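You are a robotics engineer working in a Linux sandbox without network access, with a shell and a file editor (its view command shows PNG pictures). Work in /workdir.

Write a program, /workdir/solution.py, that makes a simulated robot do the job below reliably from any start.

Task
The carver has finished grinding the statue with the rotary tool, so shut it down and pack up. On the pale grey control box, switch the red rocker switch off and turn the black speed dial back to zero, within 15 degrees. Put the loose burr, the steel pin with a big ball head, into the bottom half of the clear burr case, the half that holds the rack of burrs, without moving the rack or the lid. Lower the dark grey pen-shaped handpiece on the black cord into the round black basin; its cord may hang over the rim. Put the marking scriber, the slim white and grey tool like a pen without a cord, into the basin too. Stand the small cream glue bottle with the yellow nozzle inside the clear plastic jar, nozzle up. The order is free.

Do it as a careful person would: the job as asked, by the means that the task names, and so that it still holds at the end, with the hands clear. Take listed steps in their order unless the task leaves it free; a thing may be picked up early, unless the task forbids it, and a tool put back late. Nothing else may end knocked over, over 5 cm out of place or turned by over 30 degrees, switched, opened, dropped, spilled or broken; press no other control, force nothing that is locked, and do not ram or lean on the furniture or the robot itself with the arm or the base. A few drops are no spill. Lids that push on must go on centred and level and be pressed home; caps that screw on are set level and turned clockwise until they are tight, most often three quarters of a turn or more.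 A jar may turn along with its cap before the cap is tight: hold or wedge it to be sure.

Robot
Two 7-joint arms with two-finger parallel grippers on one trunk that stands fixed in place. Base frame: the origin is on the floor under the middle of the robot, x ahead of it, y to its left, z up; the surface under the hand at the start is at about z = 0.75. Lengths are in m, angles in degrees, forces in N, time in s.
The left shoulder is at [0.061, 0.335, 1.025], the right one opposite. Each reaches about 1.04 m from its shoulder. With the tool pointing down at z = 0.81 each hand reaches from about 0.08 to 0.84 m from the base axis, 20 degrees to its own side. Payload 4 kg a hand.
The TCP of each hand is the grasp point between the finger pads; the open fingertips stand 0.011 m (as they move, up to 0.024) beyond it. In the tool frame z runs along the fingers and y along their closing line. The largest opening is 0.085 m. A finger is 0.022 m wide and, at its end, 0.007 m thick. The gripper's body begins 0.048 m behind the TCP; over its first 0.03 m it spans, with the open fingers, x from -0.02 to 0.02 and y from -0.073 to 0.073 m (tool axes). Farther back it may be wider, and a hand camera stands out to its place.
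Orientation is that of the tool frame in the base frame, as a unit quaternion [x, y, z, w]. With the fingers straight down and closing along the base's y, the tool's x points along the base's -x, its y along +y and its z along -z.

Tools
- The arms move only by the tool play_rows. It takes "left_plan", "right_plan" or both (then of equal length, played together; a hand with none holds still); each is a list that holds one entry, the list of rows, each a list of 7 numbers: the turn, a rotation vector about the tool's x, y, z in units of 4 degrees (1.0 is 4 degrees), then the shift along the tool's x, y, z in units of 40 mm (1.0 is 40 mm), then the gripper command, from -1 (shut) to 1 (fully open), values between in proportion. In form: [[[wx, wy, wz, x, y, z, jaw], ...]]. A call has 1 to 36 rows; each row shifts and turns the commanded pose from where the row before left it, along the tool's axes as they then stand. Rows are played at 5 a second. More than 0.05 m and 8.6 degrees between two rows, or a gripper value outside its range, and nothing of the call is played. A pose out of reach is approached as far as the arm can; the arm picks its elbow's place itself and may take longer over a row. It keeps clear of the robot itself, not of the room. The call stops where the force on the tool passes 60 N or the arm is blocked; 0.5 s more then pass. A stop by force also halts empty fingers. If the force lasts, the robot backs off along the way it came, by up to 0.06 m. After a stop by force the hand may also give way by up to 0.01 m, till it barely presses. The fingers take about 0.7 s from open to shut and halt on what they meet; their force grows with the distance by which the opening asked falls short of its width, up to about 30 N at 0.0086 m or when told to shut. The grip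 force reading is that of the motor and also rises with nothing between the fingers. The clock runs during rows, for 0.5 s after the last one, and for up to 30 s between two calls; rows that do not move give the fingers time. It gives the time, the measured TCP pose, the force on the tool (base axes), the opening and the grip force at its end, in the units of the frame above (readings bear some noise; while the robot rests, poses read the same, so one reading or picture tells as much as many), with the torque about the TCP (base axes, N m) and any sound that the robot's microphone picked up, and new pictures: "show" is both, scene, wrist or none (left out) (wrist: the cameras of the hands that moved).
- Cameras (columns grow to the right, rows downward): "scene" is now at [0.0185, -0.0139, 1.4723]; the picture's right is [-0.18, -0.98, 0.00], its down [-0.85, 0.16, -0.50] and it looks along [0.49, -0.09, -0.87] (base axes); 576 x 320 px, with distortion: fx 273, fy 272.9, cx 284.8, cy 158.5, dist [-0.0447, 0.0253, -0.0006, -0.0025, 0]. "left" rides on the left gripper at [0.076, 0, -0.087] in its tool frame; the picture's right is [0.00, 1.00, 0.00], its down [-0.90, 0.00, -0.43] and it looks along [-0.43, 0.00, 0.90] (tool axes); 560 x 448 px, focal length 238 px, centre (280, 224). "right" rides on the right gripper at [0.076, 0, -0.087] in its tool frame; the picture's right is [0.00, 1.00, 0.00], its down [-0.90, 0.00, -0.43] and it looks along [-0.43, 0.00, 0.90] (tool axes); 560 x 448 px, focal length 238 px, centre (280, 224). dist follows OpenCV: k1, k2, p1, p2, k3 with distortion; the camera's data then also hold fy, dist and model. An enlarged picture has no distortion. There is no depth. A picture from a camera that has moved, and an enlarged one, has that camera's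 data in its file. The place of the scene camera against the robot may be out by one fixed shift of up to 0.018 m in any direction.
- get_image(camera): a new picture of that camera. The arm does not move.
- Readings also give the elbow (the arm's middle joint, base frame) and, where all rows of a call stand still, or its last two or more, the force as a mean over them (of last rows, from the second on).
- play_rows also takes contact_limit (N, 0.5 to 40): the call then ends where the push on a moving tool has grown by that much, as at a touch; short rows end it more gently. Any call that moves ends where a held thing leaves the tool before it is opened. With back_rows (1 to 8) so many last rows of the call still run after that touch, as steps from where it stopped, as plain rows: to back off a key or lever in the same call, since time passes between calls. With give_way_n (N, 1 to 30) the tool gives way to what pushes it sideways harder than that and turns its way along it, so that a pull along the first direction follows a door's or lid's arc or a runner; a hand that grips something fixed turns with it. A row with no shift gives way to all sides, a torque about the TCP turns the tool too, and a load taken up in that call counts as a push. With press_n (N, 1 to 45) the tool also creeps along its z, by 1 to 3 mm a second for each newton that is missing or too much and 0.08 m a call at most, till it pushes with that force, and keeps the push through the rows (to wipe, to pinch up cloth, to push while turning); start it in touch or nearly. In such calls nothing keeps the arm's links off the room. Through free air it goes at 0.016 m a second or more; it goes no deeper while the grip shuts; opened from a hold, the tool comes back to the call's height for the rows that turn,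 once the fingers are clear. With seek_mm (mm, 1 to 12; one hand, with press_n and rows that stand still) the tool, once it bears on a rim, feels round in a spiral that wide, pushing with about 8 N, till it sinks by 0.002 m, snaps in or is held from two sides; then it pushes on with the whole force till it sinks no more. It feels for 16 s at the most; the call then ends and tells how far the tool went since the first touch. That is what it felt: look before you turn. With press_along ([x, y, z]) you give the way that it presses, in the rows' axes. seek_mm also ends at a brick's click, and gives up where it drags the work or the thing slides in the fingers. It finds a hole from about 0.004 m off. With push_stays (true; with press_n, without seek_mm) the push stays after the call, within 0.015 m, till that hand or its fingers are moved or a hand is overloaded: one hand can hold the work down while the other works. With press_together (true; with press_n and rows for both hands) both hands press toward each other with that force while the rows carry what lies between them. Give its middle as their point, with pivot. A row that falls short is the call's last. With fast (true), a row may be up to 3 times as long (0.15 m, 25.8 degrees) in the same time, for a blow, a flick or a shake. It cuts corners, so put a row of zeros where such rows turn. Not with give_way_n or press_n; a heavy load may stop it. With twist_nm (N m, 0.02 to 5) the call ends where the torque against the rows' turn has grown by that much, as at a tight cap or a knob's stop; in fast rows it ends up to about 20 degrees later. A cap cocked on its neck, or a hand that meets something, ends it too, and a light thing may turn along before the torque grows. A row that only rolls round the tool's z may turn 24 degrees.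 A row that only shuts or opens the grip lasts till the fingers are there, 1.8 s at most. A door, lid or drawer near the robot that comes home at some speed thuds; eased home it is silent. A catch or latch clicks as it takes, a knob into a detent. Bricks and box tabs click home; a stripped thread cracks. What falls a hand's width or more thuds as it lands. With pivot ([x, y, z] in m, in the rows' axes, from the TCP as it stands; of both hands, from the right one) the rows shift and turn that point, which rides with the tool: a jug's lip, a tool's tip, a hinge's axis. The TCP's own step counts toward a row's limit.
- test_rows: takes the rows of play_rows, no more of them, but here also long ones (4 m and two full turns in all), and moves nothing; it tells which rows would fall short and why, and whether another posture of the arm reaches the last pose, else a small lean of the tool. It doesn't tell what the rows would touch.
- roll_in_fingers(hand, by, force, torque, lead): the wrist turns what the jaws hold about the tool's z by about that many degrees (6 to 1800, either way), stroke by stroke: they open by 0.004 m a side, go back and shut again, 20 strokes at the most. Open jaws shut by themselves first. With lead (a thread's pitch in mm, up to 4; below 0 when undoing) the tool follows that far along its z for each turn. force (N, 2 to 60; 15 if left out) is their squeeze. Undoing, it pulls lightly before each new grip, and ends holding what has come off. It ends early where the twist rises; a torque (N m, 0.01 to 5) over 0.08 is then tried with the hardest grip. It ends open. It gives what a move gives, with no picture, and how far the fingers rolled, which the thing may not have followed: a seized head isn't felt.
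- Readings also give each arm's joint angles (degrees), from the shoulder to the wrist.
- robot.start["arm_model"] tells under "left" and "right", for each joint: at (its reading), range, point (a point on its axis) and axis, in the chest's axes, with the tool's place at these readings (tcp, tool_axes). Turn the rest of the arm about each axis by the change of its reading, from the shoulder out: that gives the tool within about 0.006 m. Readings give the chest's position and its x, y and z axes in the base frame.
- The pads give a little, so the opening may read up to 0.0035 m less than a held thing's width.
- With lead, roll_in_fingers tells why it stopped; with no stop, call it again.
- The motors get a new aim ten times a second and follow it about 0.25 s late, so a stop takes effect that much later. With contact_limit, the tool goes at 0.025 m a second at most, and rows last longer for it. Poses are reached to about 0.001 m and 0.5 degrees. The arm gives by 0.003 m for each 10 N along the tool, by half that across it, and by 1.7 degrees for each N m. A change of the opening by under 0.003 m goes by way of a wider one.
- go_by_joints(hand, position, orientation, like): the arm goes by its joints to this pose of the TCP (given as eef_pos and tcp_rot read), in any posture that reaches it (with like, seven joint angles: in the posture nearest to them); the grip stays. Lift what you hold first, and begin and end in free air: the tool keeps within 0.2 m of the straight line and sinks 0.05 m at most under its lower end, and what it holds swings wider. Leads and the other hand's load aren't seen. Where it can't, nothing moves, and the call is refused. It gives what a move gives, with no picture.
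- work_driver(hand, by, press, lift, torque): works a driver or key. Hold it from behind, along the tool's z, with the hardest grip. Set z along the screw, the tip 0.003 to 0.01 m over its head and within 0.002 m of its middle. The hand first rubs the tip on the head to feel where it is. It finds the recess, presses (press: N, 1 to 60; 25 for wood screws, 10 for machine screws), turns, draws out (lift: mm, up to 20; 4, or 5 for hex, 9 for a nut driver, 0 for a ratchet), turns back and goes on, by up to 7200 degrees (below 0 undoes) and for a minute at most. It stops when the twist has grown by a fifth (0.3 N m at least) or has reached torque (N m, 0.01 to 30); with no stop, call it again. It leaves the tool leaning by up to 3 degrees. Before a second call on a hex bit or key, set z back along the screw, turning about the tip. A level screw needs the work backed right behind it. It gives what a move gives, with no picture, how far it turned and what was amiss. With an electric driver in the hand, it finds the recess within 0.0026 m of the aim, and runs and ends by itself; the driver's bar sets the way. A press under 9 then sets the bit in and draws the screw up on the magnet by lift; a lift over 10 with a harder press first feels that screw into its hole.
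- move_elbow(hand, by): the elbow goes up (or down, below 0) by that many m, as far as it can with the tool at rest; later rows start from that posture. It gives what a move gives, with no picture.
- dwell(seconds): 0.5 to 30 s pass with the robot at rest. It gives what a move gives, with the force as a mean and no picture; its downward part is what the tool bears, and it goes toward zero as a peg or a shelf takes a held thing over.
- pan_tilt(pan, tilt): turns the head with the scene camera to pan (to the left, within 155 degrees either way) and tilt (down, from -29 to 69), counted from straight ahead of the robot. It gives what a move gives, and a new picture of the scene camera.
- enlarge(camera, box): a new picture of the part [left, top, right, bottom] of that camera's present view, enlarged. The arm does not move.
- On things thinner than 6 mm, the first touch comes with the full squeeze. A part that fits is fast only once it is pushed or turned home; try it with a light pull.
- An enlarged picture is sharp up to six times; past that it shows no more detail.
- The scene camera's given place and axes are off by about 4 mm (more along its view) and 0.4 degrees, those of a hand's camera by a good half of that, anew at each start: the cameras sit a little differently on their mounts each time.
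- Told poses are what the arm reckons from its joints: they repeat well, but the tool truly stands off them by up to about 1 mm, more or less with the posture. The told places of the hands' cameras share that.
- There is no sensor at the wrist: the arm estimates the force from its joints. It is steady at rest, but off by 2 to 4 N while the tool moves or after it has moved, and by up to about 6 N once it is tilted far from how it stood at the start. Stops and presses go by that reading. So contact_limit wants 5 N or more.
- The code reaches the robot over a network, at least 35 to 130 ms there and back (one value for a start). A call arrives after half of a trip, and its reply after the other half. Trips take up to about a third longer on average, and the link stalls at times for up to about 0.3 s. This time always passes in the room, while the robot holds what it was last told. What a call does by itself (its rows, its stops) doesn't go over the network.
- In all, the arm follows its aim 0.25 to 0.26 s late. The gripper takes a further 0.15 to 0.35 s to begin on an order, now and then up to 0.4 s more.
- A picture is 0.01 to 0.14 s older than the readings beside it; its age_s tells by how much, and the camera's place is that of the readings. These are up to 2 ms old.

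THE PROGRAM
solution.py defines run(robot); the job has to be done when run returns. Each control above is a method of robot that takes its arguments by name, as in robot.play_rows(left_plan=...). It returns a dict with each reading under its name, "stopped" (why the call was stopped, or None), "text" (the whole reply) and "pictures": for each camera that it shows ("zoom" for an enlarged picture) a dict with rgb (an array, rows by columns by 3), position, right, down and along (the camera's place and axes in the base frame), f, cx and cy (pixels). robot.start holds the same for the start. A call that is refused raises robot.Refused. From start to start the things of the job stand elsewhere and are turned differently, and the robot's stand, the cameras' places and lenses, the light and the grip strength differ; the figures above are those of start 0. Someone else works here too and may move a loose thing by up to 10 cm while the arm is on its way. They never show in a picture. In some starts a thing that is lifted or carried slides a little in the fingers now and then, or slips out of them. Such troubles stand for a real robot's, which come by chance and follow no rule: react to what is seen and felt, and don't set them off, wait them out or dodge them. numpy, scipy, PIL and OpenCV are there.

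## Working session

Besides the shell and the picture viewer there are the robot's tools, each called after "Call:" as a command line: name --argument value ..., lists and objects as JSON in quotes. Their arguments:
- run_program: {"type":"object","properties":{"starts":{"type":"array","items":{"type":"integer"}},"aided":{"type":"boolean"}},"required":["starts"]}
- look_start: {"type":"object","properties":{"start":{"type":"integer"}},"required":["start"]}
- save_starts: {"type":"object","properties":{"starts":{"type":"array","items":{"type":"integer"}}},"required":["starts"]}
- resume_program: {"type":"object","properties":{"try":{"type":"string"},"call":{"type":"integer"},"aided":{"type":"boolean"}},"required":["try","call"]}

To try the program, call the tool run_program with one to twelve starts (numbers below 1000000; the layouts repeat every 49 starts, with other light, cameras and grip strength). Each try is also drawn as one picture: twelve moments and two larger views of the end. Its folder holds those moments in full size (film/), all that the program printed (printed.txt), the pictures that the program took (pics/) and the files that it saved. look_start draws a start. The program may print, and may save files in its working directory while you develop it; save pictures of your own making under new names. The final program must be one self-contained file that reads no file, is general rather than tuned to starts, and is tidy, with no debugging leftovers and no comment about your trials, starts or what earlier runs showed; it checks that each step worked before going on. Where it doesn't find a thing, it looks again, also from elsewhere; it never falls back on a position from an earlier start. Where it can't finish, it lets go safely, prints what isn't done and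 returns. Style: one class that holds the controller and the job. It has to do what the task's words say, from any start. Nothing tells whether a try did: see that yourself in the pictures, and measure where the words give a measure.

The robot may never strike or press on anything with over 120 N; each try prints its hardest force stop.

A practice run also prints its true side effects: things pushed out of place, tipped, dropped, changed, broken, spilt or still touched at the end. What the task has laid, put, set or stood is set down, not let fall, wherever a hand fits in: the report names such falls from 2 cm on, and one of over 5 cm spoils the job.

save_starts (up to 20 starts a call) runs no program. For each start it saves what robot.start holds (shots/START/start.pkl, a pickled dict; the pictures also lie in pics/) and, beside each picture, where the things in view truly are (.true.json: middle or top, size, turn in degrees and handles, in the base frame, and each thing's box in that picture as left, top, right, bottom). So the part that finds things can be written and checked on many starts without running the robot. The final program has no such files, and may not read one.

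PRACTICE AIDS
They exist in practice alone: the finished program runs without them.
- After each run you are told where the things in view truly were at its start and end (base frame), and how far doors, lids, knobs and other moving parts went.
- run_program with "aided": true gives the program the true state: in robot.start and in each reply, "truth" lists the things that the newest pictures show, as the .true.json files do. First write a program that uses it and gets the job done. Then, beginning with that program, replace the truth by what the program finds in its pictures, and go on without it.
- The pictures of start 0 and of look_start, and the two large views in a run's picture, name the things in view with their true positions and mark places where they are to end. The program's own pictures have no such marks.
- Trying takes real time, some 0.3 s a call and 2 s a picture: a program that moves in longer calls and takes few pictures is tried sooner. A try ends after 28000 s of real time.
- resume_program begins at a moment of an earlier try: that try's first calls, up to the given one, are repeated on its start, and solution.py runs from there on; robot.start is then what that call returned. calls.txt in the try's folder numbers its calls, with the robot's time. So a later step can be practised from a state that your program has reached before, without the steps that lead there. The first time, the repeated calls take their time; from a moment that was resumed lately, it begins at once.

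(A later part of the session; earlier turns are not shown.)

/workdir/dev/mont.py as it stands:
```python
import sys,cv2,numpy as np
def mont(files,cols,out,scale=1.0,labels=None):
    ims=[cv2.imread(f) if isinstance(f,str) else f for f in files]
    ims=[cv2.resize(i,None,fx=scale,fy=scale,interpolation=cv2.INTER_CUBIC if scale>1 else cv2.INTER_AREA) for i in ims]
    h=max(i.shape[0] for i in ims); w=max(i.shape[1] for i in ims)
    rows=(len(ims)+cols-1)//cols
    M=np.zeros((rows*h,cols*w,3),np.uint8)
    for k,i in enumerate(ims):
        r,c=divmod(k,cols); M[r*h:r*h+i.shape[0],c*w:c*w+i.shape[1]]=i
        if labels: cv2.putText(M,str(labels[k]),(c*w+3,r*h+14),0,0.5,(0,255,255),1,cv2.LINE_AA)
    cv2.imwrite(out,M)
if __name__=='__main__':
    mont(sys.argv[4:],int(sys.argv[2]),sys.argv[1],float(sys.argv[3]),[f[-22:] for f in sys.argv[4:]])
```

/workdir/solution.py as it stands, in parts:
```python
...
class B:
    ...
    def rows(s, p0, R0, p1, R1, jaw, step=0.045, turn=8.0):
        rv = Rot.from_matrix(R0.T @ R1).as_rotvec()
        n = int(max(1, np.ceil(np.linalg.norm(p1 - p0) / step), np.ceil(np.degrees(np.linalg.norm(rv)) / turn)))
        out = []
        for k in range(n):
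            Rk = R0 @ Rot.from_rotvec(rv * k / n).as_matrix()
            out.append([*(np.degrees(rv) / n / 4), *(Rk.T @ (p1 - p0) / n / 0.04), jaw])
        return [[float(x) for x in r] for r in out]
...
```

View /workdir/view/a.png

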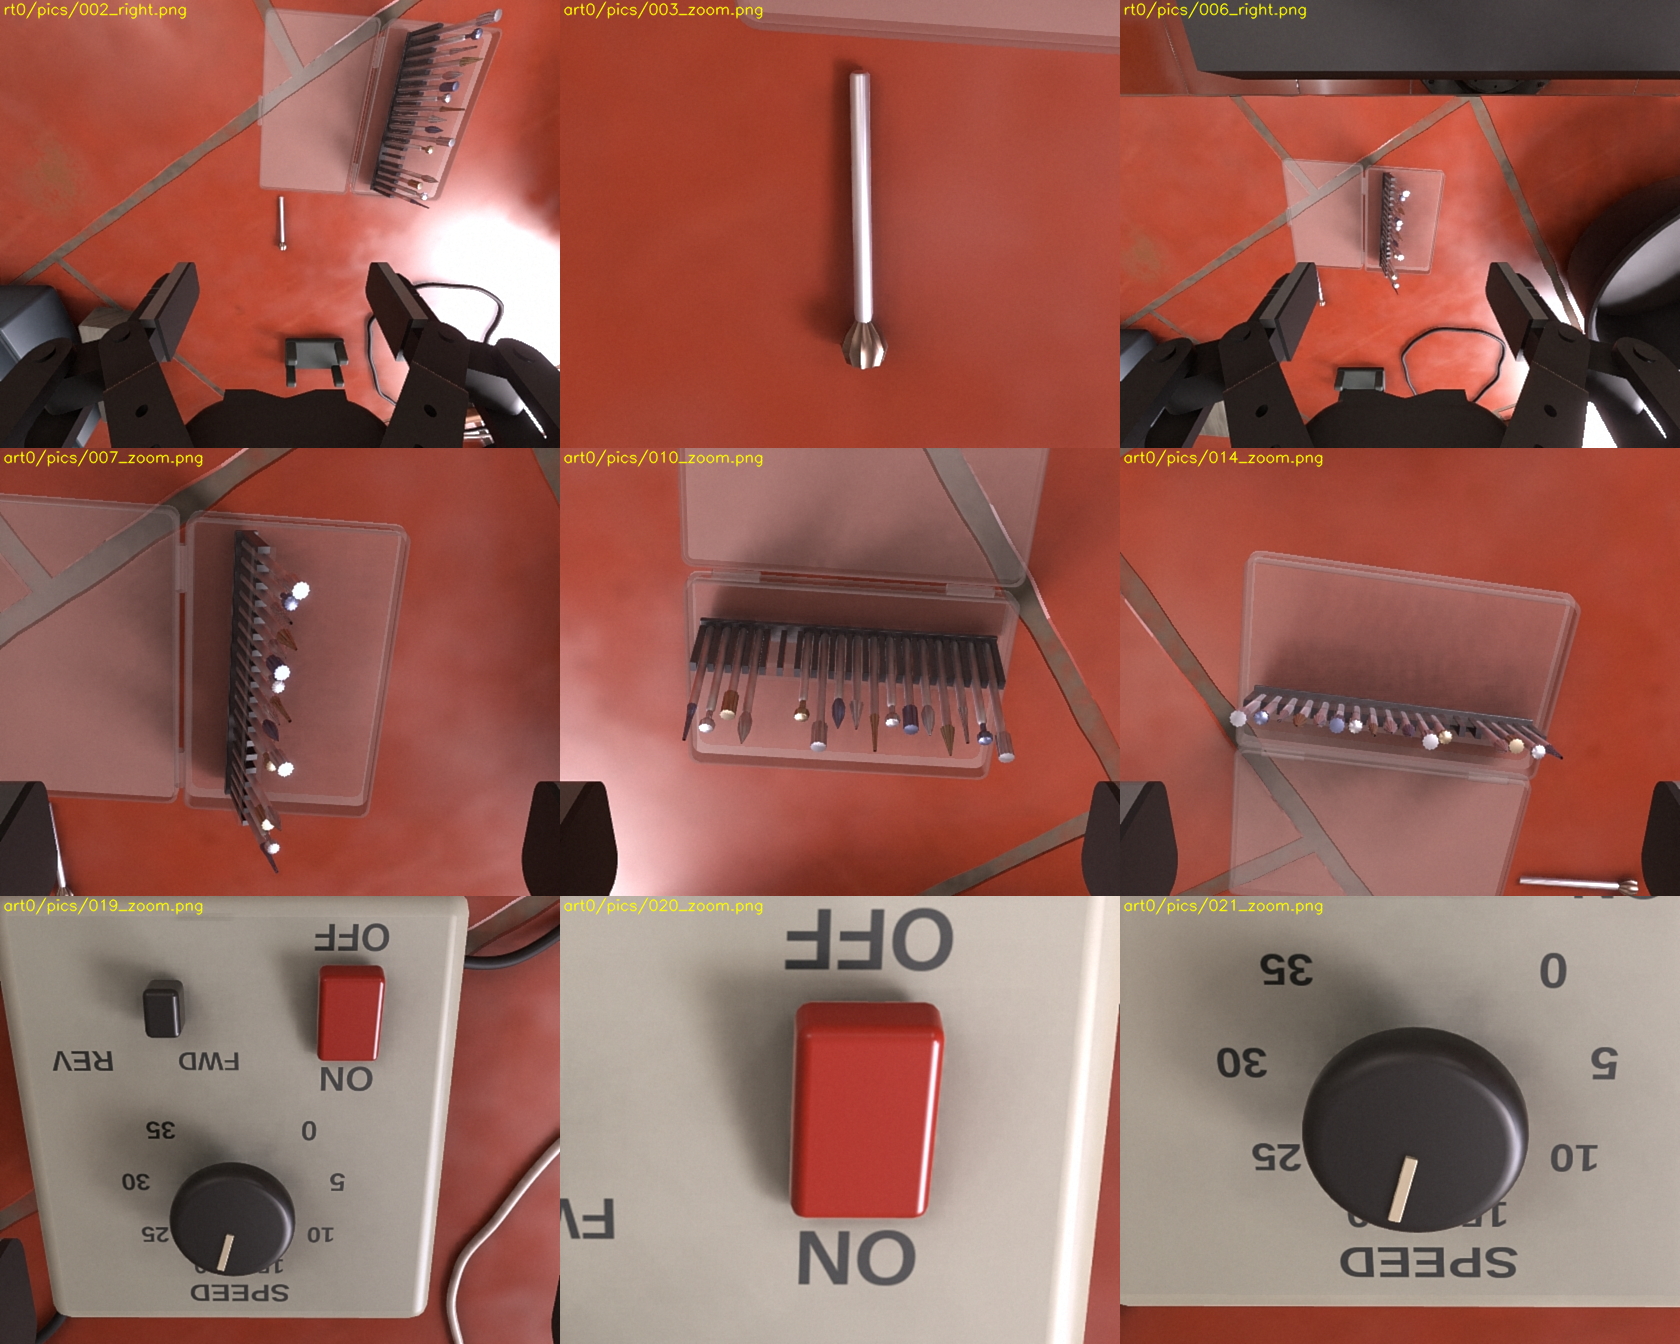

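View /workdir/view/b.png

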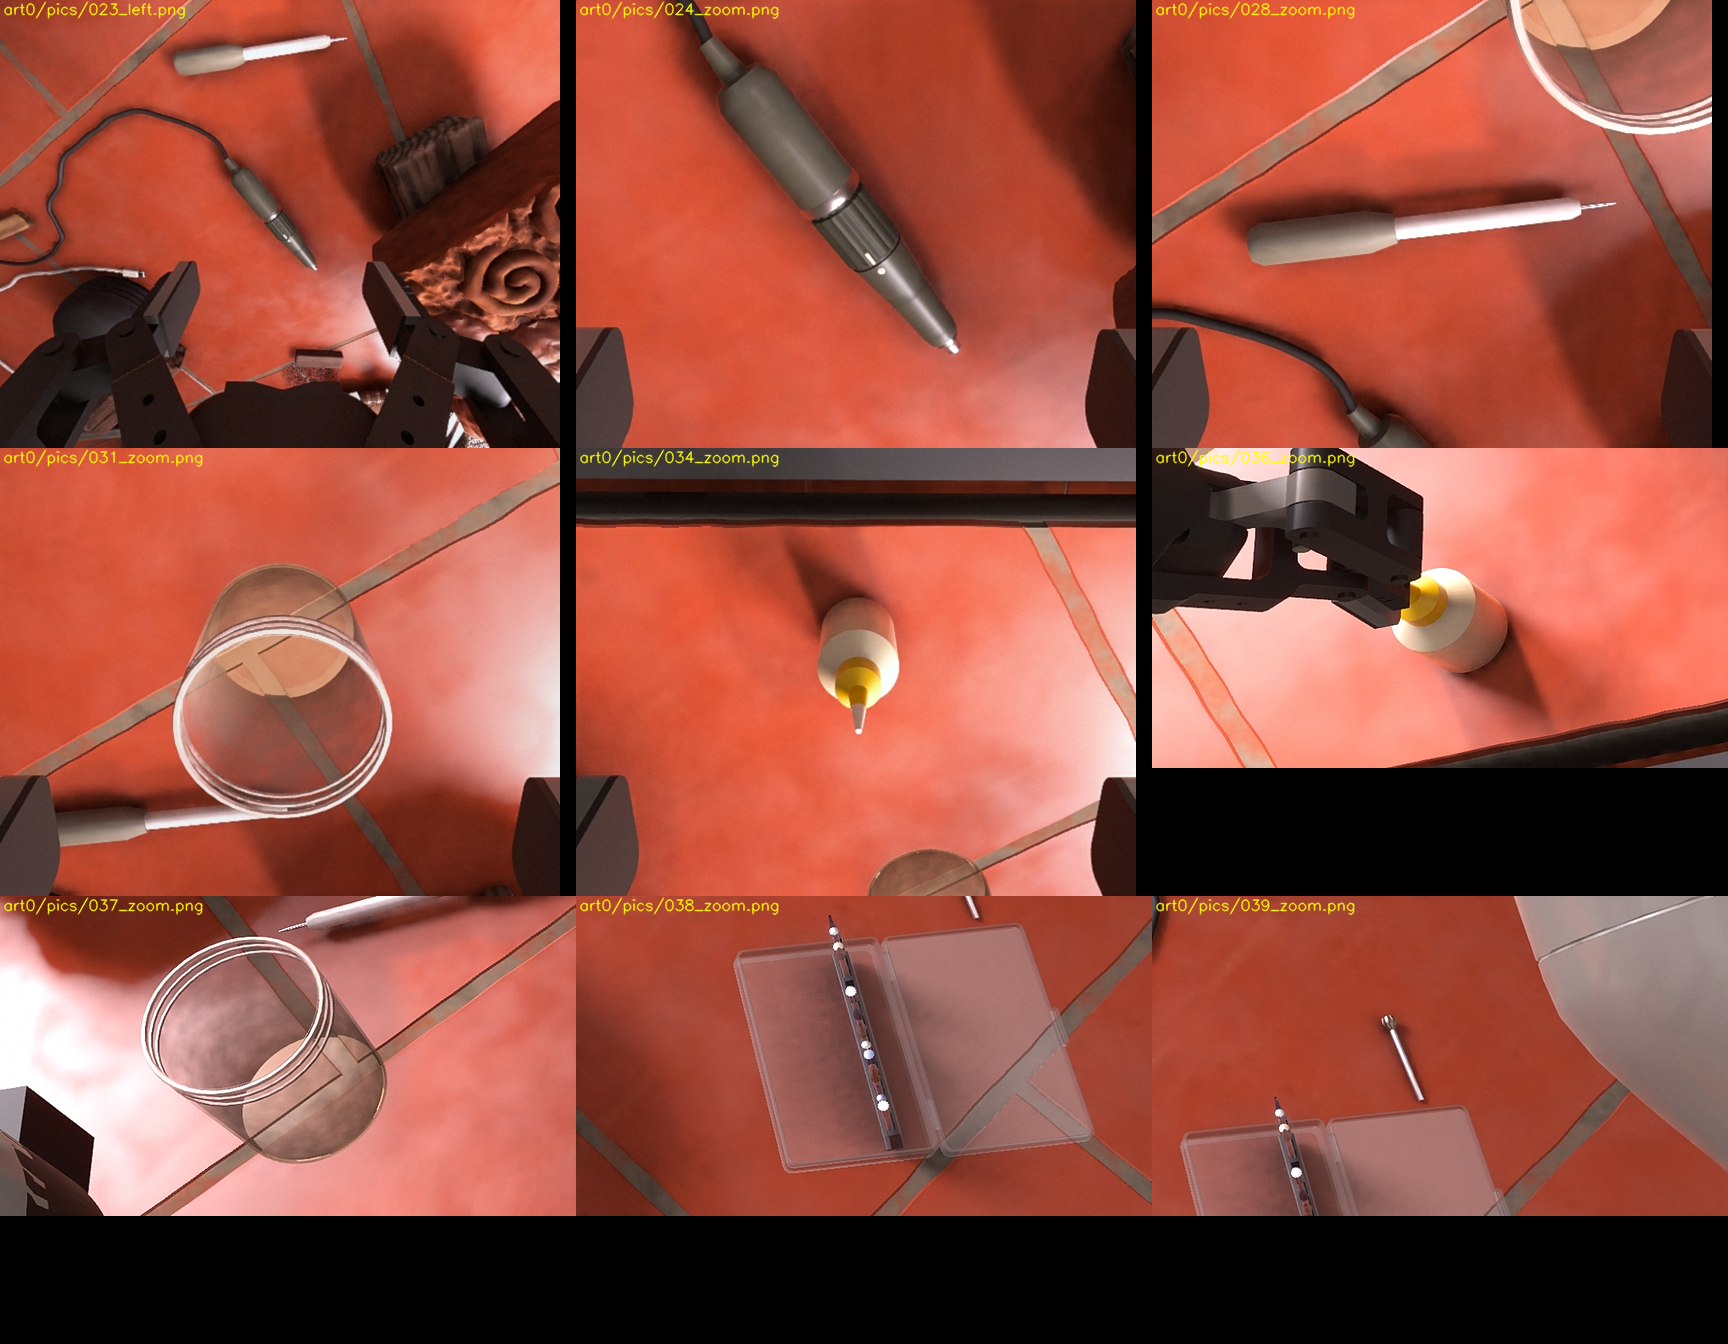

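```bash
cd /workdir; cat > dev/base.py <<'E'
import numpy as np, cv2, pickle
from scipy.spatial.transform import Rotation as Rot
R0 = np.diag([-1.0, 1.0, -1.0])
SH = {'left': np.array([0.061, 0.335, 1.025]), 'right': np.array([0.061, -0.335, 1.025])}
def unit(a): a=np.radians(a); return np.array([np.cos(a), np.sin(a), 0.0])
def ori(yaw, lean=0.0, toward=0.0):
    """tool down, turned by yaw; fingers lean toward heading"""
    return Rot.from_rotvec(np.radians(lean) * unit(toward - 90)).as_matrix() @ Rot.from_euler('z', yaw, degrees=True).as_matrix() @ R0
def split(R):
    ax = np.cross([0, 0, -1.0], R[:, 2]); s = np.linalg.norm(ax)
    rv = ax / s * np.arctan2(s, -R[2, 2]) if s > 1e-9 else np.zeros(3)
    Y = Rot.from_rotvec(-rv).as_matrix() @ R @ R0
    return np.degrees(np.arctan2(Y[1, 0], Y[0, 0])), rv
class B:
    def __init__(s, robot):
        s.r = robot; s.last = robot.start; s.jaw = {h: float(np.clip(robot.start[h+'_grip_width']/0.0425-1,-1,1)) for h in ('left','right')}
        s.T = {}; s.log=open('log.txt','w')
        s.note(robot.start)
    def p(s,*a):
        print(*a,file=s.log,flush=True)
    def note(s, rep):
        s.last = {**s.last, **rep}
        for t in rep.get('truth') or []:
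            s.T[t['name'] + ('_top' if 'top' in t else '')] = t
        return rep
    def pose(s, h):
        return np.array(s.last[h + '_eef_pos'], float), Rot.from_quat(s.last[h + '_tcp_rot']).as_matrix()
    def unwrap(s, h, p, R):
        yaw, rv = split(R); w = p - 0.31 * R[:, 2] - SH[h]; az = np.degrees(np.arctan2(w[1], w[0]))
        return az + (yaw - az) % 360, rv
    def path(s, h, p0, Ra, p1, Rb, step, turn):
        y0, l0 = s.unwrap(h, p0, Ra); y1, l1 = s.unwrap(h, p1, Rb)
        ang = np.hypot(y1 - y0, np.degrees(np.linalg.norm(l1 - l0)))
        n = int(max(1, np.ceil(np.linalg.norm(p1 - p0) / step), np.ceil(ang / turn)))
        return [(p0 + (p1 - p0) * t, Rot.from_rotvec(l0 + (l1 - l0) * t).as_matrix() @ ori(y0 + (y1 - y0) * t)) for t in np.arange(1, n + 1) / n]
    def follow(s, h, poses, hold=0, **kw):
        poses = list(poses) + [poses[-1]] * hold
        while poses:
            p, R = s.pose(h); rows = []
            for q, Q in poses[:36]:
                rows.append([float(x) for x in (*(np.degrees(Rot.from_matrix(R.T @ Q).as_rotvec()) / 4), *(R.T @ (q - p) / 0.04), s.jaw[h])]); p, R = q, Q
            rep = s.note(s.r.play_rows(**{h + '_plan': [rows]}, **kw)); poses = poses[36:]
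            if rep['stopped']: break
        p1, R1 = s.pose(h)
        s.p(f"t={rep['time_s']} {h[0]} at {np.round(p1,4)} err {np.round((p1-p)*1000,1)} {np.degrees(Rot.from_matrix(R1.T@R).magnitude()):.1f}d F {rep[h+'_wrist_force']} M {rep[h+'_wrist_torque']} w {rep[h+'_grip_width']} g {rep[h+'_grasp_force']} q {np.round(rep[h+'_joint angles']).astype(int)} stop {rep['stopped']}")
        extra=[l for l in rep['text'].split('\n') if not l.startswith(('left_','right_','time_s','chest','head'))]
        if extra: s.p('   ',extra)
        return rep
    def move(s, h, p=None, R=None, width=None, step=0.045, turn=7.5, hold=0, **kw):
        p0, Ra = s.pose(h)
        p = p0 if p is None else np.array(p, float); R = Ra if R is None else R
        if width is not None: s.jaw[h] = float(np.clip(width / 0.0425 - 1, -1, 1))
        return s.follow(h, s.path(h, p0, Ra, p, R, step, turn), hold, **kw)
    def grip(s, h, width):
        s.jaw[h] = float(np.clip(width / 0.0425 - 1, -1, 1))
        return s.follow(h, [s.pose(h)], 1)
    def pic(s, cam):
        return s.note(s.r.get_image(camera=cam))['pictures'][cam]
    def zoom(s, cam, box):
        return s.note(s.r.enlarge(camera=cam, box=[int(round(b)) for b in box]))['pictures']['zoom']
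    def proj(s, pic, P):
        d = np.asarray(P, float) - pic['position']
        z = d @ pic['along']
        return np.stack([pic['cx'] + pic['f'] * (d @ pic['right']) / z, pic['cy'] + pic['f'] * (d @ pic['down']) / z], -1)
    def zoom_at(s, cam, pic, P, half):
        u, v = s.proj(pic, P); H, W = pic['rgb'].shape[:2]
        hw, hh = half, half*H/W
        u = np.clip(u, hw, W-hw); v = np.clip(v, hh, H-hh)
        return s.zoom(cam, [u-hw, v-hh, u+hw, v+hh])
    def look(s, h, P, dist, R):
        """camera axis through P"""
        cam = np.array([0.076, 0, -0.087]); al = np.array([-0.43, 0, 0.9028])
        return s.move(h, np.array(P) - R @ (cam + al * dist), R)
E
cat dev/base.py > solution.py; cat >> solution.py <<'E'

def run(robot):
    b = B(robot); T = b.T
    b.move('left', [0.35,0.45,1.08], ori(150))
    b.note(robot.pan_tilt(pan=-20, tilt=45))
    p = b.pic('scene')
    # gripper side-on to the scene camera
    out=[]
    for name,R in (('y', np.stack([p['along'], np.cross(p['down'],p['along']), p['down']],1)),):
        pass
    C = p['position'] + 0.55*p['along']
    zt = np.array([0,0,-1.0]); 
    b.move('right', [0.42,-0.1,1.05], ori(180))
    b.move('left', [0.42,0.22,1.0], ori(90, 0))
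    b.move('left', [0.42,0.22,1.03], ori(90, 55, -90))
    for yaw in (90,180):
      b.move('right', [0.42,-0.1,1.0], ori(yaw))
      for w in ((0.0,0.02,0.05,0.085) if yaw==90 else (0.0,)):
        b.grip('right', w); q=b.pic('left'); P,R=b.pose('right'); z=b.zoom_at('left', q, P+[0,0,0.06], 120)
        out.append((yaw,w,P,R,z,q))
    pickle.dump(out,open('grip.pkl','wb'))
    b.move('left', [0.35,0.45,1.08], ori(150))
    for w in (0.0,0.02,0.04,0.085):
        b.move('right', [0.45,-0.42,0.80], ori(180), width=w)
        b.move('right', [0.45,-0.42,0.75], ori(180), step=0.003, contact_limit=5)
        b.grip('right', w)
    b.move('right', [0.45,-0.42,0.85], ori(180))
    b.p(b.last['text'])
    for f in (dict(right_plan=[[[0,0,0,-20,0,0,1]]]), dict(right_plan=[[[0,0,0,1,0,0,1]]])):
        r = robot.test_rows(**f); b.p({k:v for k,v in r.items() if k!='truth'})
E
```

```text
(no output)
```

Call:
run_program --starts '[0]' --aided true

```text
start 0: the program ran to its end; ended at 60 s after 39 calls; force stops 0; side effects: none; picture: runs/005_start0/film.png
truly, at the start (base frame, m): power switch middle [0.739, -0.316, 0.842], turned to 14.0 degrees (shut -14.0, open 14.0); speed dial middle [0.799, -0.35, 0.853], turned to 150.0 degrees (shut 0.0, open 270.0); round burr middle [0.386, -0.39, 0.753], turned -90.0 degrees; burr case top [0.3, -0.291, 0.754], turned -4.0 degrees; rotary handpiece middle [0.676, 0.231, 0.763], turned 126.0 degrees; black rubber basin top [0.34, -0.01, 0.754], turned -90.0 degrees; marking scriber middle [0.506, 0.213, 0.759], turned 98.0 degrees; glue bottle middle [0.233, 0.228, 0.799], turned -176.0 degrees; plastic jar top [0.4, 0.27, 0.753], turned -90.0 degrees; plastic jar middle [0.4, 0.27, 0.797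], turned -90.0 degrees; black rubber basin middle [0.34, -0.01, 0.786], turned -90.0 degrees; burr case lid middle [0.295, -0.368, 0.753], turned to 180.0 degrees (shut 0.0, open 180.0); collet ring middle [0.676, 0.231, 0.763], turned to -0.0 degrees (shut 0.0, open 60.0); drum burr middle [0.308, -0.3, 0.781], turned -4.0 degrees; flame burr middle [0.331, -0.302, 0.781], turned -4.0 degrees; cone burr middle [0.268, -0.297, 0.781], turned -4.0 degrees
truly, at the end (base frame, m): power switch middle [0.739, -0.316, 0.842], turned to 14.0 degrees (shut -14.0, open 14.0); speed dial middle [0.799, -0.35, 0.853], turned to 150.0 degrees (shut 0.0, open 270.0); round burr middle [0.386, -0.39, 0.753], turned -90.0 degrees; burr case top [0.3, -0.291, 0.754], turned -4.0 degrees; rotary handpiece middle [0.676, 0.231, 0.763], turned 126.0 degrees; black rubber basin top [0.34, -0.01, 0.754], turned -90.0 degrees; marking scriber middle [0.506, 0.213, 0.759], turned 98.0 degrees; plastic jar top [0.4, 0.27, 0.753], turned -90.0 degrees; handpiece rest middle [0.56, -0.35, 0.765], turned -90.0 degrees; needle burr middle [0.349, -0.303, 0.781], turned -4.0 degrees; ball burr middle [0.343, -0.303, 0.779], turned -4.0 degrees; drum burr middle [0.337, -0.304, 0.776], turned -4.0 degrees; flame burr middle [0.331, -0.302, 0.781], turned -4.0 degrees; burr case lid middle [0.295, -0.368, 0.753], turned to 180.0 degrees (shut 0.0, open 180.0); ball burr middle [0.314, -0.302, 0.776], turned -4.0 degrees; drum burr middle [0.308, -0.3, 0.781], turned -4.0 degrees
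truly, parts that move: power switch turns from -14 (shut) to 14 (open) degrees: 14 at the start, 14 to 14 on the way, 14 at the end; speed dial turns from 0 (shut) to 270 (open) degrees: 150 at the start, 150 to 150 on the way, 150 at the end; burr case lid turns from 0 (shut) to 180 (open) degrees: 180 at the start, 180 to 180 on the way, 180 at the end; collet ring turns from 0 (shut) to 60 (open) degrees: -0 at the start, -0 to -0 on the way, -0 at the end
```

```bash
cd /workdir; ls runs/005_start0; cut -c1-330 runs/005_start0/log.txt | tail -n +12; python3 - <<'E'
import pickle,sys,cv2,numpy as np
sys.path.insert(0,'dev')
from mont import mont
out=pickle.load(open('runs/005_start0/grip.pkl','rb'))
ims=[]
for yaw,w,P,R,z,q in out:
    ax = R[:,1] if yaw==90 else R[:,0]
    s=np.arange(-0.09,0.09,0.0005); t=np.arange(-0.20,0.04,0.0005)
    G=P+s[None,:,None]*ax+t[:,None,None]*R[:,2]
    def warp(z):
        d=G-z['position']; dd=d@z['along']
        u=z['cx']+z['f']*(d@z['right'])/dd; v=z['cy']+z['f']*(d@z['down'])/dd
        return cv2.remap(z['rgb'][...,::-1],(u-.5).astype('f4'),(v-.5).astype('f4'),cv2.INTER_CUBIC)
    im=warp(z); m=im.sum(2)==0; im[m]=warp(q)[m]
    im=(255*(im/255.)**0.6).astype('u1').copy()
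    for a in np.arange(-0.08,0.081,0.02): cv2.line(im,(int(round((a+0.09)/0.0005)),0),(int(round((a+0.09)/0.0005)),480),(0,200,0) if abs(a)>1e-6 else (255,255,0),1)
    for a in np.arange(-0.2,0.041,0.02): cv2.line(im,(0,int(round((a+0.2)/0.0005))),(360,int(round((a+0.2)/0.0005))),(0,200,0) if abs(a)>1e-6 else (255,255,0),1)
    ims.append(im)
mont(ims,5,'view/a.png')
E
```

```text
calls.txt
film
film.png
grip.pkl
log.txt
pics
printed.txt
solution.py
    ["right joints allow a turn about the tool's z of: [50.0, -360.0]"]
t=23.4 r at [ 0.4199 -0.1002  1.0011] err [0. 0. 0.] 0.0d F [0.6, 1.3, -0.1] M [-0.17, 0.05, -0.08] w 0.02 g 0.2 q [  17   20  -22   92    8   69 -130] stop None
    ["right joints allow a turn about the tool's z of: [50.0, -360.0]"]
t=25.0 r at [ 0.4199 -0.1002  1.0011] err [0. 0. 0.] 0.0d F [0.8, 1.1, 0.9] M [-0.14, 0.09, -0.08] w 0.0499 g 0.1 q [  17   20  -22   92    8   69 -130] stop None
    ["right joints allow a turn about the tool's z of: [50.0, -360.0]"]
t=26.8 r at [ 0.4199 -0.1002  1.0011] err [0. 0. 0.] 0.0d F [0.3, 0.7, 1.5] M [-0.03, 0.06, -0.07] w 0.0849 g 0.0 q [  17   20  -22   92    8   69 -130] stop None
    ["right joints allow a turn about the tool's z of: [50.0, -360.0]"]
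t=30.2 r at [ 0.4204 -0.0998  0.9994] err [ 0.4  0.2 -0.6] 0.5d F [-0.9, -0.3, -1.2] M [0.02, -0.16, -0.11] w 0.0849 g 0.1 q [  3  24 -44  92  18  71 -49] stop None
    ["right joints allow a turn about the tool's z of: [140.0, -270.0]"]
t=33.1 r at [ 0.4206 -0.0998  0.9995] err [0.2 0.  0.1] 0.0d F [0.1, -1.3, -1.0] M [0.11, 0.01, -0.13] w 0.0 g 21.6 q [  3  24 -43  92  18  71 -49] stop None
    ["right joints allow a turn about the tool's z of: [140.0, -270.0]"]
t=36.1 l at [0.3489 0.4501 1.0807] err [-1.1  0.1  0.7] 0.4d F [-0.9, -2.1, -0.2] M [0.47, -0.1, -0.08] w 0.0851 g 0.0 q [-23   0   0 100   0  80  53] stop None
    ["left joints allow a turn about the tool's z of: [120.0, -220.0]"]
t=38.5 r at [ 0.4477 -0.4203  0.799 ] err [-2.3 -0.3 -1. ] 0.3d F [0.4, 0.8, -0.5] M [-0.1, 0.01, -0.09] w 0.0 g 21.2 q [-35  38 -31 114  32  37 -17] stop None
    ["right joints allow a turn about the tool's z of: [250.0, -230.0]"]
t=41.3 r at [ 0.4484 -0.4198  0.774 ] err [-1.6  0.2 24. ] 0.0d F [-0.2, 0.2, 1.3] M [0.0, -0.06, 0.01] w 0.0 g 21.7 q [-33  41 -28 115  34  33 -19] stop stopped in row 11 (right hand): the force on the tool changed by as much as was asked; the commanded pose now lies on the row's line, as far along as the tool got
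    ["right joints allow a turn about the tool's z of: [250.0, -230.0]", "stopped in row 11 (right hand): the force on the tool changed by as much as was asked; the commanded pose now lies on the row's line, as far along as the tool got"]
t=42.3 r at [ 0.4486 -0.42    0.774 ] err [ 0.2 -0.2  0. ] 0.0d F [-0.3, 0.8, 0.5] M [-0.14, -0.11, -0.03] w 0.0 g 21.3 q [-33  41 -28 114  34  33 -19] stop None
    ["right joints allow a turn about the tool's z of: [250.0, -230.0]"]
t=43.6 r at [ 0.4503 -0.4198  0.8001] err [0.3 0.2 0.1] 0.0d F [0.1, 0.9, -0.9] M [-0.09, 0.0, -0.17] w 0.02 g 0.0 q [-34  38 -31 113  32  37 -17] stop None
    ["right joints allow a turn about the tool's z of: [250.0, -230.0]"]
t=46.4 r at [ 0.4502 -0.4197  0.7742] err [ 0.2  0.3 24.2] 0.0d F [0.7, -1.6, 1.4] M [0.24, 0.14, -0.15] w 0.02 g 0.0 q [-32  41 -28 114  34  33 -19] stop stopped in row 11 (right hand): the force on the tool changed by as much as was asked; the commanded pose now lies on the row's line, as far along as the tool got
    ["right joints allow a turn about the tool's z of: [250.0, -230.0]", "stopped in row 11 (right hand): the force on the tool changed by as much as was asked; the commanded pose now lies on the row's line, as far along as the tool got"]
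t=47.4 r at [ 0.4502 -0.4198  0.7742] err [ 0.  -0.1  0. ] 0.0d F [0.1, -1.4, 0.5] M [0.19, 0.07, -0.09] w 0.02 g 0.1 q [-32  41 -28 114  34  33 -19] stop None
    ["right joints allow a turn about the tool's z of: [250.0, -230.0]"]
t=48.7 r at [ 0.4505 -0.4199  0.8001] err [0.5 0.1 0.1] 0.0d F [0.6, 0.9, -0.7] M [-0.2, 0.03, -0.17] w 0.04 g 0.0 q [-34  38 -30 113  31  37 -16] stop None
    ["right joints allow a turn about the tool's z of: [250.0, -230.0]"]
t=51.7 r at [ 0.4504 -0.4204  0.7726] err [ 0.4 -0.4 22.6] 0.0d F [-0.3, -1.2, -0.8] M [0.08, -0.11, -0.08] w 0.04 g 0.1 q [-32  41 -27 114  34  33 -18] stop stopped in row 12 (right hand): the force on the tool changed by as much as was asked; the commanded pose now lies on the row's line, as far along as the tool got
    ["right joints allow a turn about the tool's z of: [250.0, -230.0]", "stopped in row 12 (right hand): the force on the tool changed by as much as was asked; the commanded pose now lies on the row's line, as far along as the tool got"]
t=52.7 r at [ 0.4505 -0.4204  0.7726] err [0.1 0.  0. ] 0.0d F [0.3, -0.9, -1.1] M [0.05, -0.01, -0.07] w 0.04 g 0.1 q [-32  41 -27 114  34  33 -18] stop None
    ["right joints allow a turn about the tool's z of: [250.0, -230.0]"]
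t=54.1 r at [ 0.4499 -0.4197  0.7999] err [-0.1  0.3 -0.1] 0.2d F [-1.1, -0.8, -0.2] M [0.04, -0.17, -0.14] w 0.0851 g 0.1 q [-34  38 -30 114  31  36 -16] stop None
    ["right joints allow a turn about the tool's z of: [250.0, -230.0]"]
t=57.9 r at [ 0.45   -0.4196  0.7608] err [ 0.   0.4 10.8] 0.4d F [0.9, 0.4, 0.8] M [-0.12, 0.09, -0.01] w 0.0851 g 0.3 q [-30  42 -25 115  34  30 -19] stop stopped in row 16 (right hand): the force on the tool changed by as much as was asked; the commanded pose now lies on the row's line, as far along as the tool got
    ["right joints allow a turn about the tool's z of: [250.0, -230.0]", "stopped in row 16 (right hand): the force on the tool changed by as much as was asked; the commanded pose now lies on the row's line, as far along as the tool got"]
t=58.9 r at [ 0.4498 -0.4198  0.7608] err [-0.2 -0.2  0. ] 0.0d F [0.9, 0.8, 0.5] M [-0.16, 0.14, 0.04] w 0.0851 g 0.3 q [-31  42 -25 115  34  30 -19] stop None
    ["right joints allow a turn about the tool's z of: [250.0, -230.0]"]
t=60.0 r at [ 0.4509 -0.4205  0.8502] err [ 0.9 -0.5  0.2] 0.2d F [0.8, -2.7, 0.2] M [0.39, 0.09, -0.02] w 0.0851 g 0.0 q [-37  32 -33 110  25  45 -11] stop None
    ["right joints allow a turn about the tool's z of: [250.0, -230.0]"]
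time_s: 60.0
left_eef_pos: [0.3493, 0.4496, 1.0804]
left_tcp_rot: [0.966, -0.258, 0.0, -0.001]
left_wrist_force: [3.6, -0.6, 0.7]
left_wrist_torque: [0.21, 0.31, -0.05]
left_grip_width: 0.0851
left_grasp_force: 0.1
left_joint angles: [-23.1, 0.4, -0.5, 99.8, 0.0, 79.6, 52.5]
left_elbow: [0.0601, 0.3361, 1.4461]
right_eef_pos: [0.4509, -0.4205, 0.8502]
right_tcp_rot: [1.0, 0.001, -0.001, 0.0]
right_wrist_force: [0.8, -2.7, 0.2]
right_wrist_torque: [0.39, 0.09, -0.02]
right_grip_width: 0.0851
right_grasp_force: 0.0
right_joint angles: [-36.7, 32.3, -33.4, 110.4, 24.8, 44.6, -10.7]
right_elbow: [0.234, -0.4679, 1.3819]
right joints allow a turn about the tool's z of: [250.0, -230.0]
chest position: [0.0001, -0.0002, 1.0248]
chest axes: [[1.0, 0.0, -0.0001], [0.0, 1.0, 0.0], [0.0001, 0.0, 1.0]]
head pan, tilt: [-20.0, 45.1]
{'stopped': None, 'text': 'right hand would fall short: row 1 (row 1: joint 4 at its end (1 is at the shoulder); short by 0.579 m and 0.0 degrees; another posture of the arm reaches the last pose)', 'right hand would fall short': 'row 1 (row 1: joint 4 at its end (1 is at the shoulder); short by 0.579 m and 0.0 degrees; another 
{'stopped': None, 'text': 'every row is in reach', 'every row is in reach': '', 'pictures': {}}
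```

View /workdir/view/a.png

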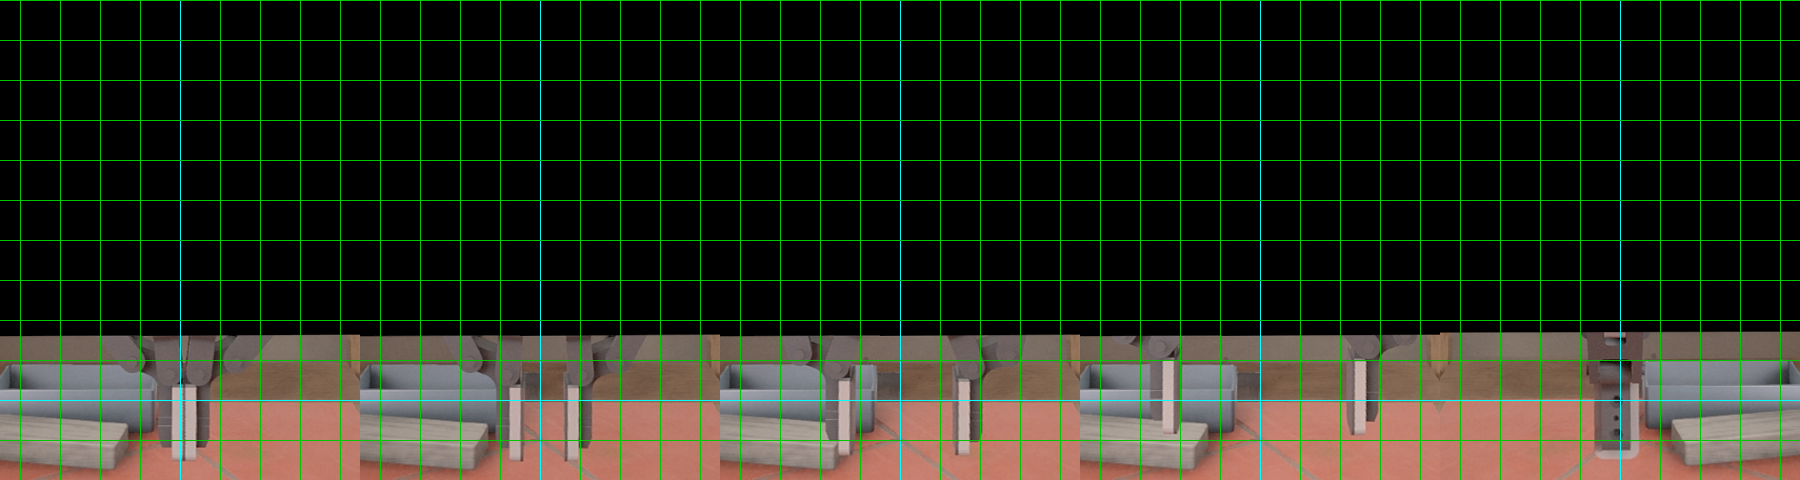

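```bash
cd /workdir; sed -i "s/'time_s','chest','head'))\]/'time_s','chest','head','left j','right j','stopped in'))]/; s/stop {rep\['stopped'\]}/stop {str(rep['stopped'])[:90]}/" dev/base.py; cat dev/base.py > solution.py; cat >> solution.py <<'E'

def run(robot):
    b = B(robot); T = b.T
    out=[]
    b.move('left', [0.42,0.2,1.08], ori(200))
    b.move('left', [0.42,0.2,1.08], ori(270, 64.5, -90))
    for yaw in (180,90):
      b.move('right', [0.42,-0.2,0.97], ori(yaw))
      for w in ((0.0,0.02,0.05,0.085) if yaw==90 else (0.0,)):
        b.grip('right', w); q=b.pic('left'); P,R=b.pose('right'); z=b.zoom_at('left', q, P+[0,0,0.08], 90)
        out.append((yaw,w,P,R,z,q))
    pickle.dump(out,open('grip.pkl','wb'))
E
```

```text
(no output)
```

Call:
run_program --starts '[0]'

```text
start 0: the program ran to its end; ended at 26 s after 19 calls; force stops 0; side effects: none; picture: runs/006_start0/film.png
truly, at the start (base frame, m): power switch middle [0.739, -0.316, 0.842], turned to 14.0 degrees (shut -14.0, open 14.0); speed dial middle [0.799, -0.35, 0.853], turned to 150.0 degrees (shut 0.0, open 270.0); round burr middle [0.386, -0.39, 0.753], turned -90.0 degrees; burr case top [0.3, -0.291, 0.754], turned -4.0 degrees; rotary handpiece middle [0.676, 0.231, 0.763], turned 126.0 degrees; black rubber basin top [0.34, -0.01, 0.754], turned -90.0 degrees; marking scriber middle [0.506, 0.213, 0.759], turned 98.0 degrees; glue bottle middle [0.233, 0.228, 0.799], turned -176.0 degrees; plastic jar top [0.4, 0.27, 0.753], turned -90.0 degrees; plastic jar middle [0.4, 0.27, 0.797], turned -90.0 degrees; black rubber basin middle [0.34, -0.01, 0.786], turned -90.0 degrees; burr case lid middle [0.295, -0.368, 0.753], turned to 180.0 degrees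 (shut 0.0, open 180.0); collet ring middle [0.676, 0.231, 0.763], turned to -0.0 degrees (shut 0.0, open 60.0); drum burr middle [0.308, -0.3, 0.781], turned -4.0 degrees; flame burr middle [0.331, -0.302, 0.781], turned -4.0 degrees; cone burr middle [0.268, -0.297, 0.781], turned -4.0 degrees
truly, at the end (base frame, m): power switch middle [0.739, -0.316, 0.842], turned to 14.0 degrees (shut -14.0, open 14.0); speed dial middle [0.799, -0.35, 0.853], turned to 150.0 degrees (shut 0.0, open 270.0); burr case top [0.3, -0.291, 0.754], turned -4.0 degrees; rotary handpiece middle [0.676, 0.231, 0.763], turned 126.0 degrees; black rubber basin top [0.34, -0.01, 0.754], turned -90.0 degrees; marking scriber middle [0.506, 0.213, 0.759], turned 98.0 degrees; glue bottle middle [0.233, 0.228, 0.799], turned -176.0 degrees; plastic jar top [0.4, 0.27, 0.753], turned -90.0 degrees; ball burr middle [0.343, -0.303, 0.779], turned -4.0 degrees; needle burr middle [0.349, -0.303, 0.781], turned -4.0 degrees; flame burr middle [0.331, -0.302, 0.781], turned -4.0 degrees; drum burr middle [0.337, -0.304, 0.776], turned -4.0 degrees; drum burr middle [0.308, -0.3, 0.781], turned -4.0 degrees; ball burr middle [0.314, -0.302, 0.776], turned -4.0 degrees; flame burr middle [0.302, -0.301, 0.777], turned -4.0 degrees; cone burr middle [0.296, -0.301, 0.777], turned -4.0 degrees
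truly, parts that move: power switch turns from -14 (shut) to 14 (open) degrees: 14 at the start, 14 to 14 on the way, 14 at the end; speed dial turns from 0 (shut) to 270 (open) degrees: 150 at the start, 150 to 150 on the way, 150 at the end; burr case lid turns from 0 (shut) to 180 (open) degrees: 180 at the start, 180 to 180 on the way, 180 at the end; collet ring turns from 0 (shut) to 60 (open) degrees: -0 at the start, -0 to -0 on the way, -0 at the end
```

```bash
cd /workdir; python3 - <<'E'
import pickle,sys,cv2,numpy as np
sys.path.insert(0,'dev')
from mont import mont
out=pickle.load(open('runs/006_start0/grip.pkl','rb'))
ims=[]
r=0.0004
for yaw,w,P,R,z,q in [out[0],out[1],out[2],out[4]]:
    ax = R[:,1] if yaw==90 else R[:,0]
    x0=-0.08 if yaw==90 else -0.06
    s=np.arange(x0,x0+0.17,r); t=np.arange(-0.22,0.04,r)
    G=P+s[None,:,None]*ax+t[:,None,None]*R[:,2]
    def warp(z):
        d=G-z['position']; dd=d@z['along']
        u=z['cx']+z['f']*(d@z['right'])/dd; v=z['cy']+z['f']*(d@z['down'])/dd
        return cv2.remap(z['rgb'][...,::-1],(u-.5).astype('f4'),(v-.5).astype('f4'),cv2.INTER_LINEAR)
    im=warp(z); m=cv2.dilate((im.sum(2)==0).astype('u1'),np.ones((3,3)))>0; im[m]=warp(q)[m]
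    im=(255*(im/255.)**0.6).astype('u1').copy()
    for a in np.arange(-0.08,0.121,0.02): cv2.line(im,(int(round((a-x0)/r)),0),(int(round((a-x0)/r)),700),(0,200,0) if abs(a)>1e-6 else (255,255,0),1)
    for a in np.arange(-0.2,0.041,0.02): cv2.line(im,(0,int(round((a+0.22)/r))),(500,int(round((a+0.22)/r))),(0,200,0) if abs(a)>1e-6 else (255,255,0),1)
    ims.append(im)
mont(ims,4,'view/a.png')
E
```

```text
(no output)
```

View /workdir/view/a.png

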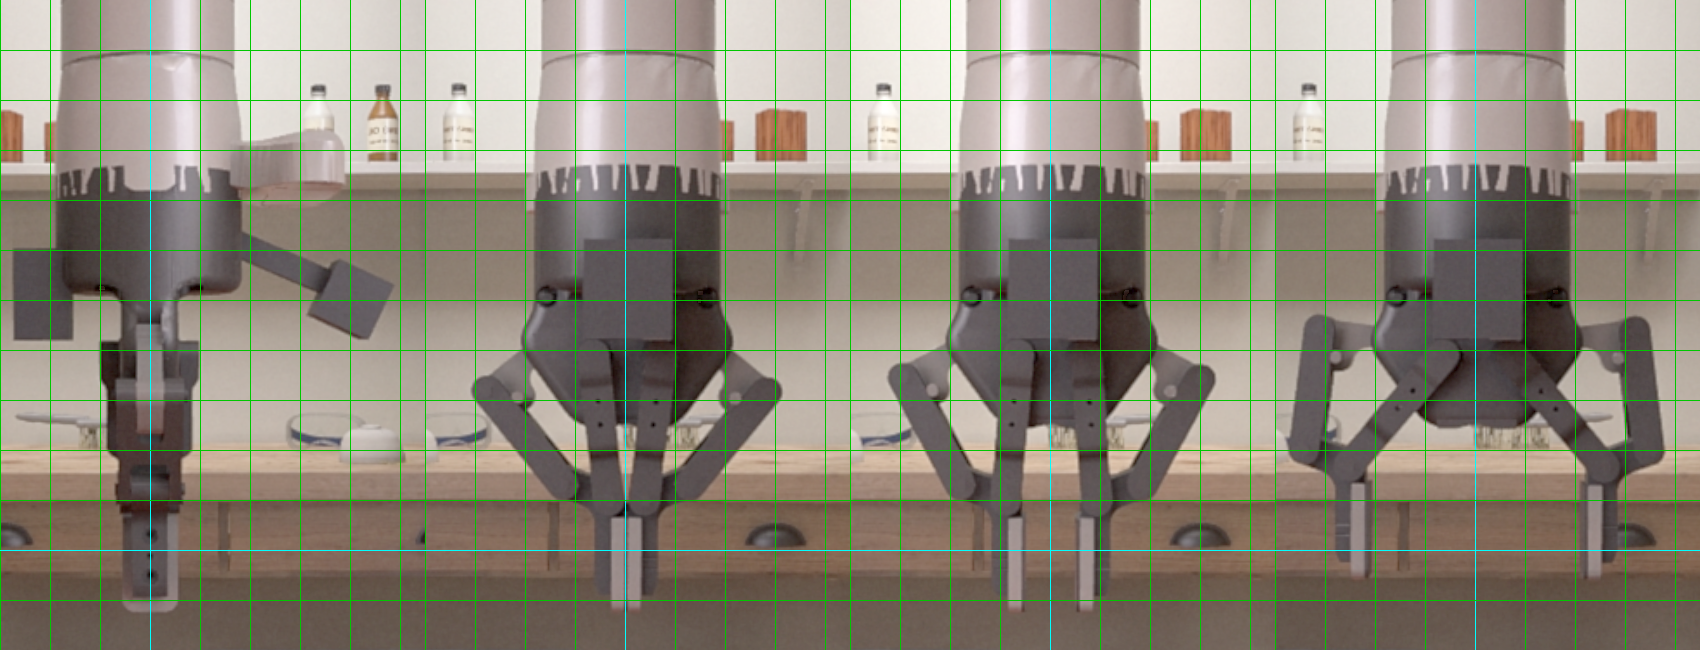

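```bash
cd /workdir; cat > dev/util.py <<'E'
import json,cv2,numpy as np,glob,os,pickle,sys
sys.path.insert(0,'/workdir/dev')
from mont import mont
def load(f):
    f=f.replace('.png','')
    j=json.load(open(f+'.json')); p={k:(np.array(v) if isinstance(v,list) else v) for k,v in j.items()}
    p['rgb']=cv2.imread(f+'.png')[...,::-1].copy(); return p
def proj(p,G):
    d=np.asarray(G,float)-p['position']; dd=d@p['along']
    return np.stack([p['cx']+p['f']*(d@p['right'])/dd, p['cy']+p['f']*(d@p['down'])/dd],-1)
def back(p,u,v,z):
    r=p['along']+(u-p['cx'])/p['f']*p['right']+(v-p['cy'])/p['f']*p['down']
    return p['position']+r*(z-p['position'][2])/r[2]
def plane(p,O,a,b,ra,rb,r,grid=0.01):
    s=np.arange(ra[0],ra[1],r); t=np.arange(rb[1],rb[0],-r)
    G=np.array(O)+s[None,:,None]*np.array(a)+t[:,None,None]*np.array(b)
    uv=proj(p,G)-0.5
    im=cv2.remap(p['rgb'][...,::-1],uv[...,0].astype('f4'),uv[...,1].astype('f4'),cv2.INTER_CUBIC).copy()
    if grid:
        ov=im.copy()
        for x in np.arange(np.ceil(ra[0]/grid)*grid,ra[1],grid): 
            c=int(round((x-ra[0])/r)); cv2.line(ov,(c,0),(c,len(t)),(255,255,0) if abs(x)<1e-6 else (0,200,0),1)
        for y in np.arange(np.ceil(rb[0]/grid)*grid,rb[1],grid): 
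            c=int(round((rb[1]-y)/r)); cv2.line(ov,(0,c),(len(s),c),(255,255,0) if abs(y)<1e-6 else (0,200,0),1)
        im=cv2.addWeighted(im,0.6,ov,0.4,0)
    return im
def unit(a): a=np.radians(a); return np.array([np.cos(a),np.sin(a),0.])
E
python3 - <<'E'
import sys; sys.path.insert(0,'/workdir/dev')
from util import *
P='/workdir/runs/004_start0/pics/'
a,b=unit(-4),unit(86); O=np.array([0.3,-0.291,0.752]); Z=np.array([0,0,1.])
up=Z*np.cos(np.radians(20))+b*np.sin(np.radians(20))
ims=[plane(load(P+'014_zoom'),O,a,b,(-.07,.07),(-.06,.05),0.00025),
plane(load(P+'010_zoom'),O,a,b,(-.07,.07),(-.06,.05),0.00025),
plane(load(P+'010_zoom'),O-0.0195*b,a,up,(-.07,.07),(-.03,.08),0.00025),
plane(load(P+'007_zoom'),O,a,b,(-.07,.07),(-.06,.05),0.00025),
plane(load(P+'019_zoom'),[0.799,-0.35,0.838],[0,-1,0],[1,0,0],(-.07,.07),(-.09,.035),0.00028),
plane(load(P+'019_zoom'),[0.799,-0.35,0.858],[0,-1,0],[1,0,0],(-.07,.07),(-.09,.035),0.00028)]
mont(ims,3,'/workdir/view/a.png')
ims=[plane(load(P+'024_zoom'),[0.676,0.231,0.763],unit(36),unit(126),(-.11,.09),(-.03,.03),0.00025),
plane(load(P+'028_zoom'),[0.506,0.213,0.758],unit(98),unit(188),(-.1,.1),(-.03,.03),0.00025),
plane(load(P+'034_zoom'),[0.233,0.228,0.75],[0,1,0],Z,(-.1,.1),(-.02,.11),0.00025),
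plane(load(P+'031_zoom'),[0.4,0.27,0.844],[0,1,0],[1,0,0],(-.1,.1),(-.05,.08),0.00025)]
mont([np.vstack([ims[0],ims[2]]),np.vstack([ims[1],ims[3]])],2,'/workdir/view/b.png')
E
```

```text
(no output)
```

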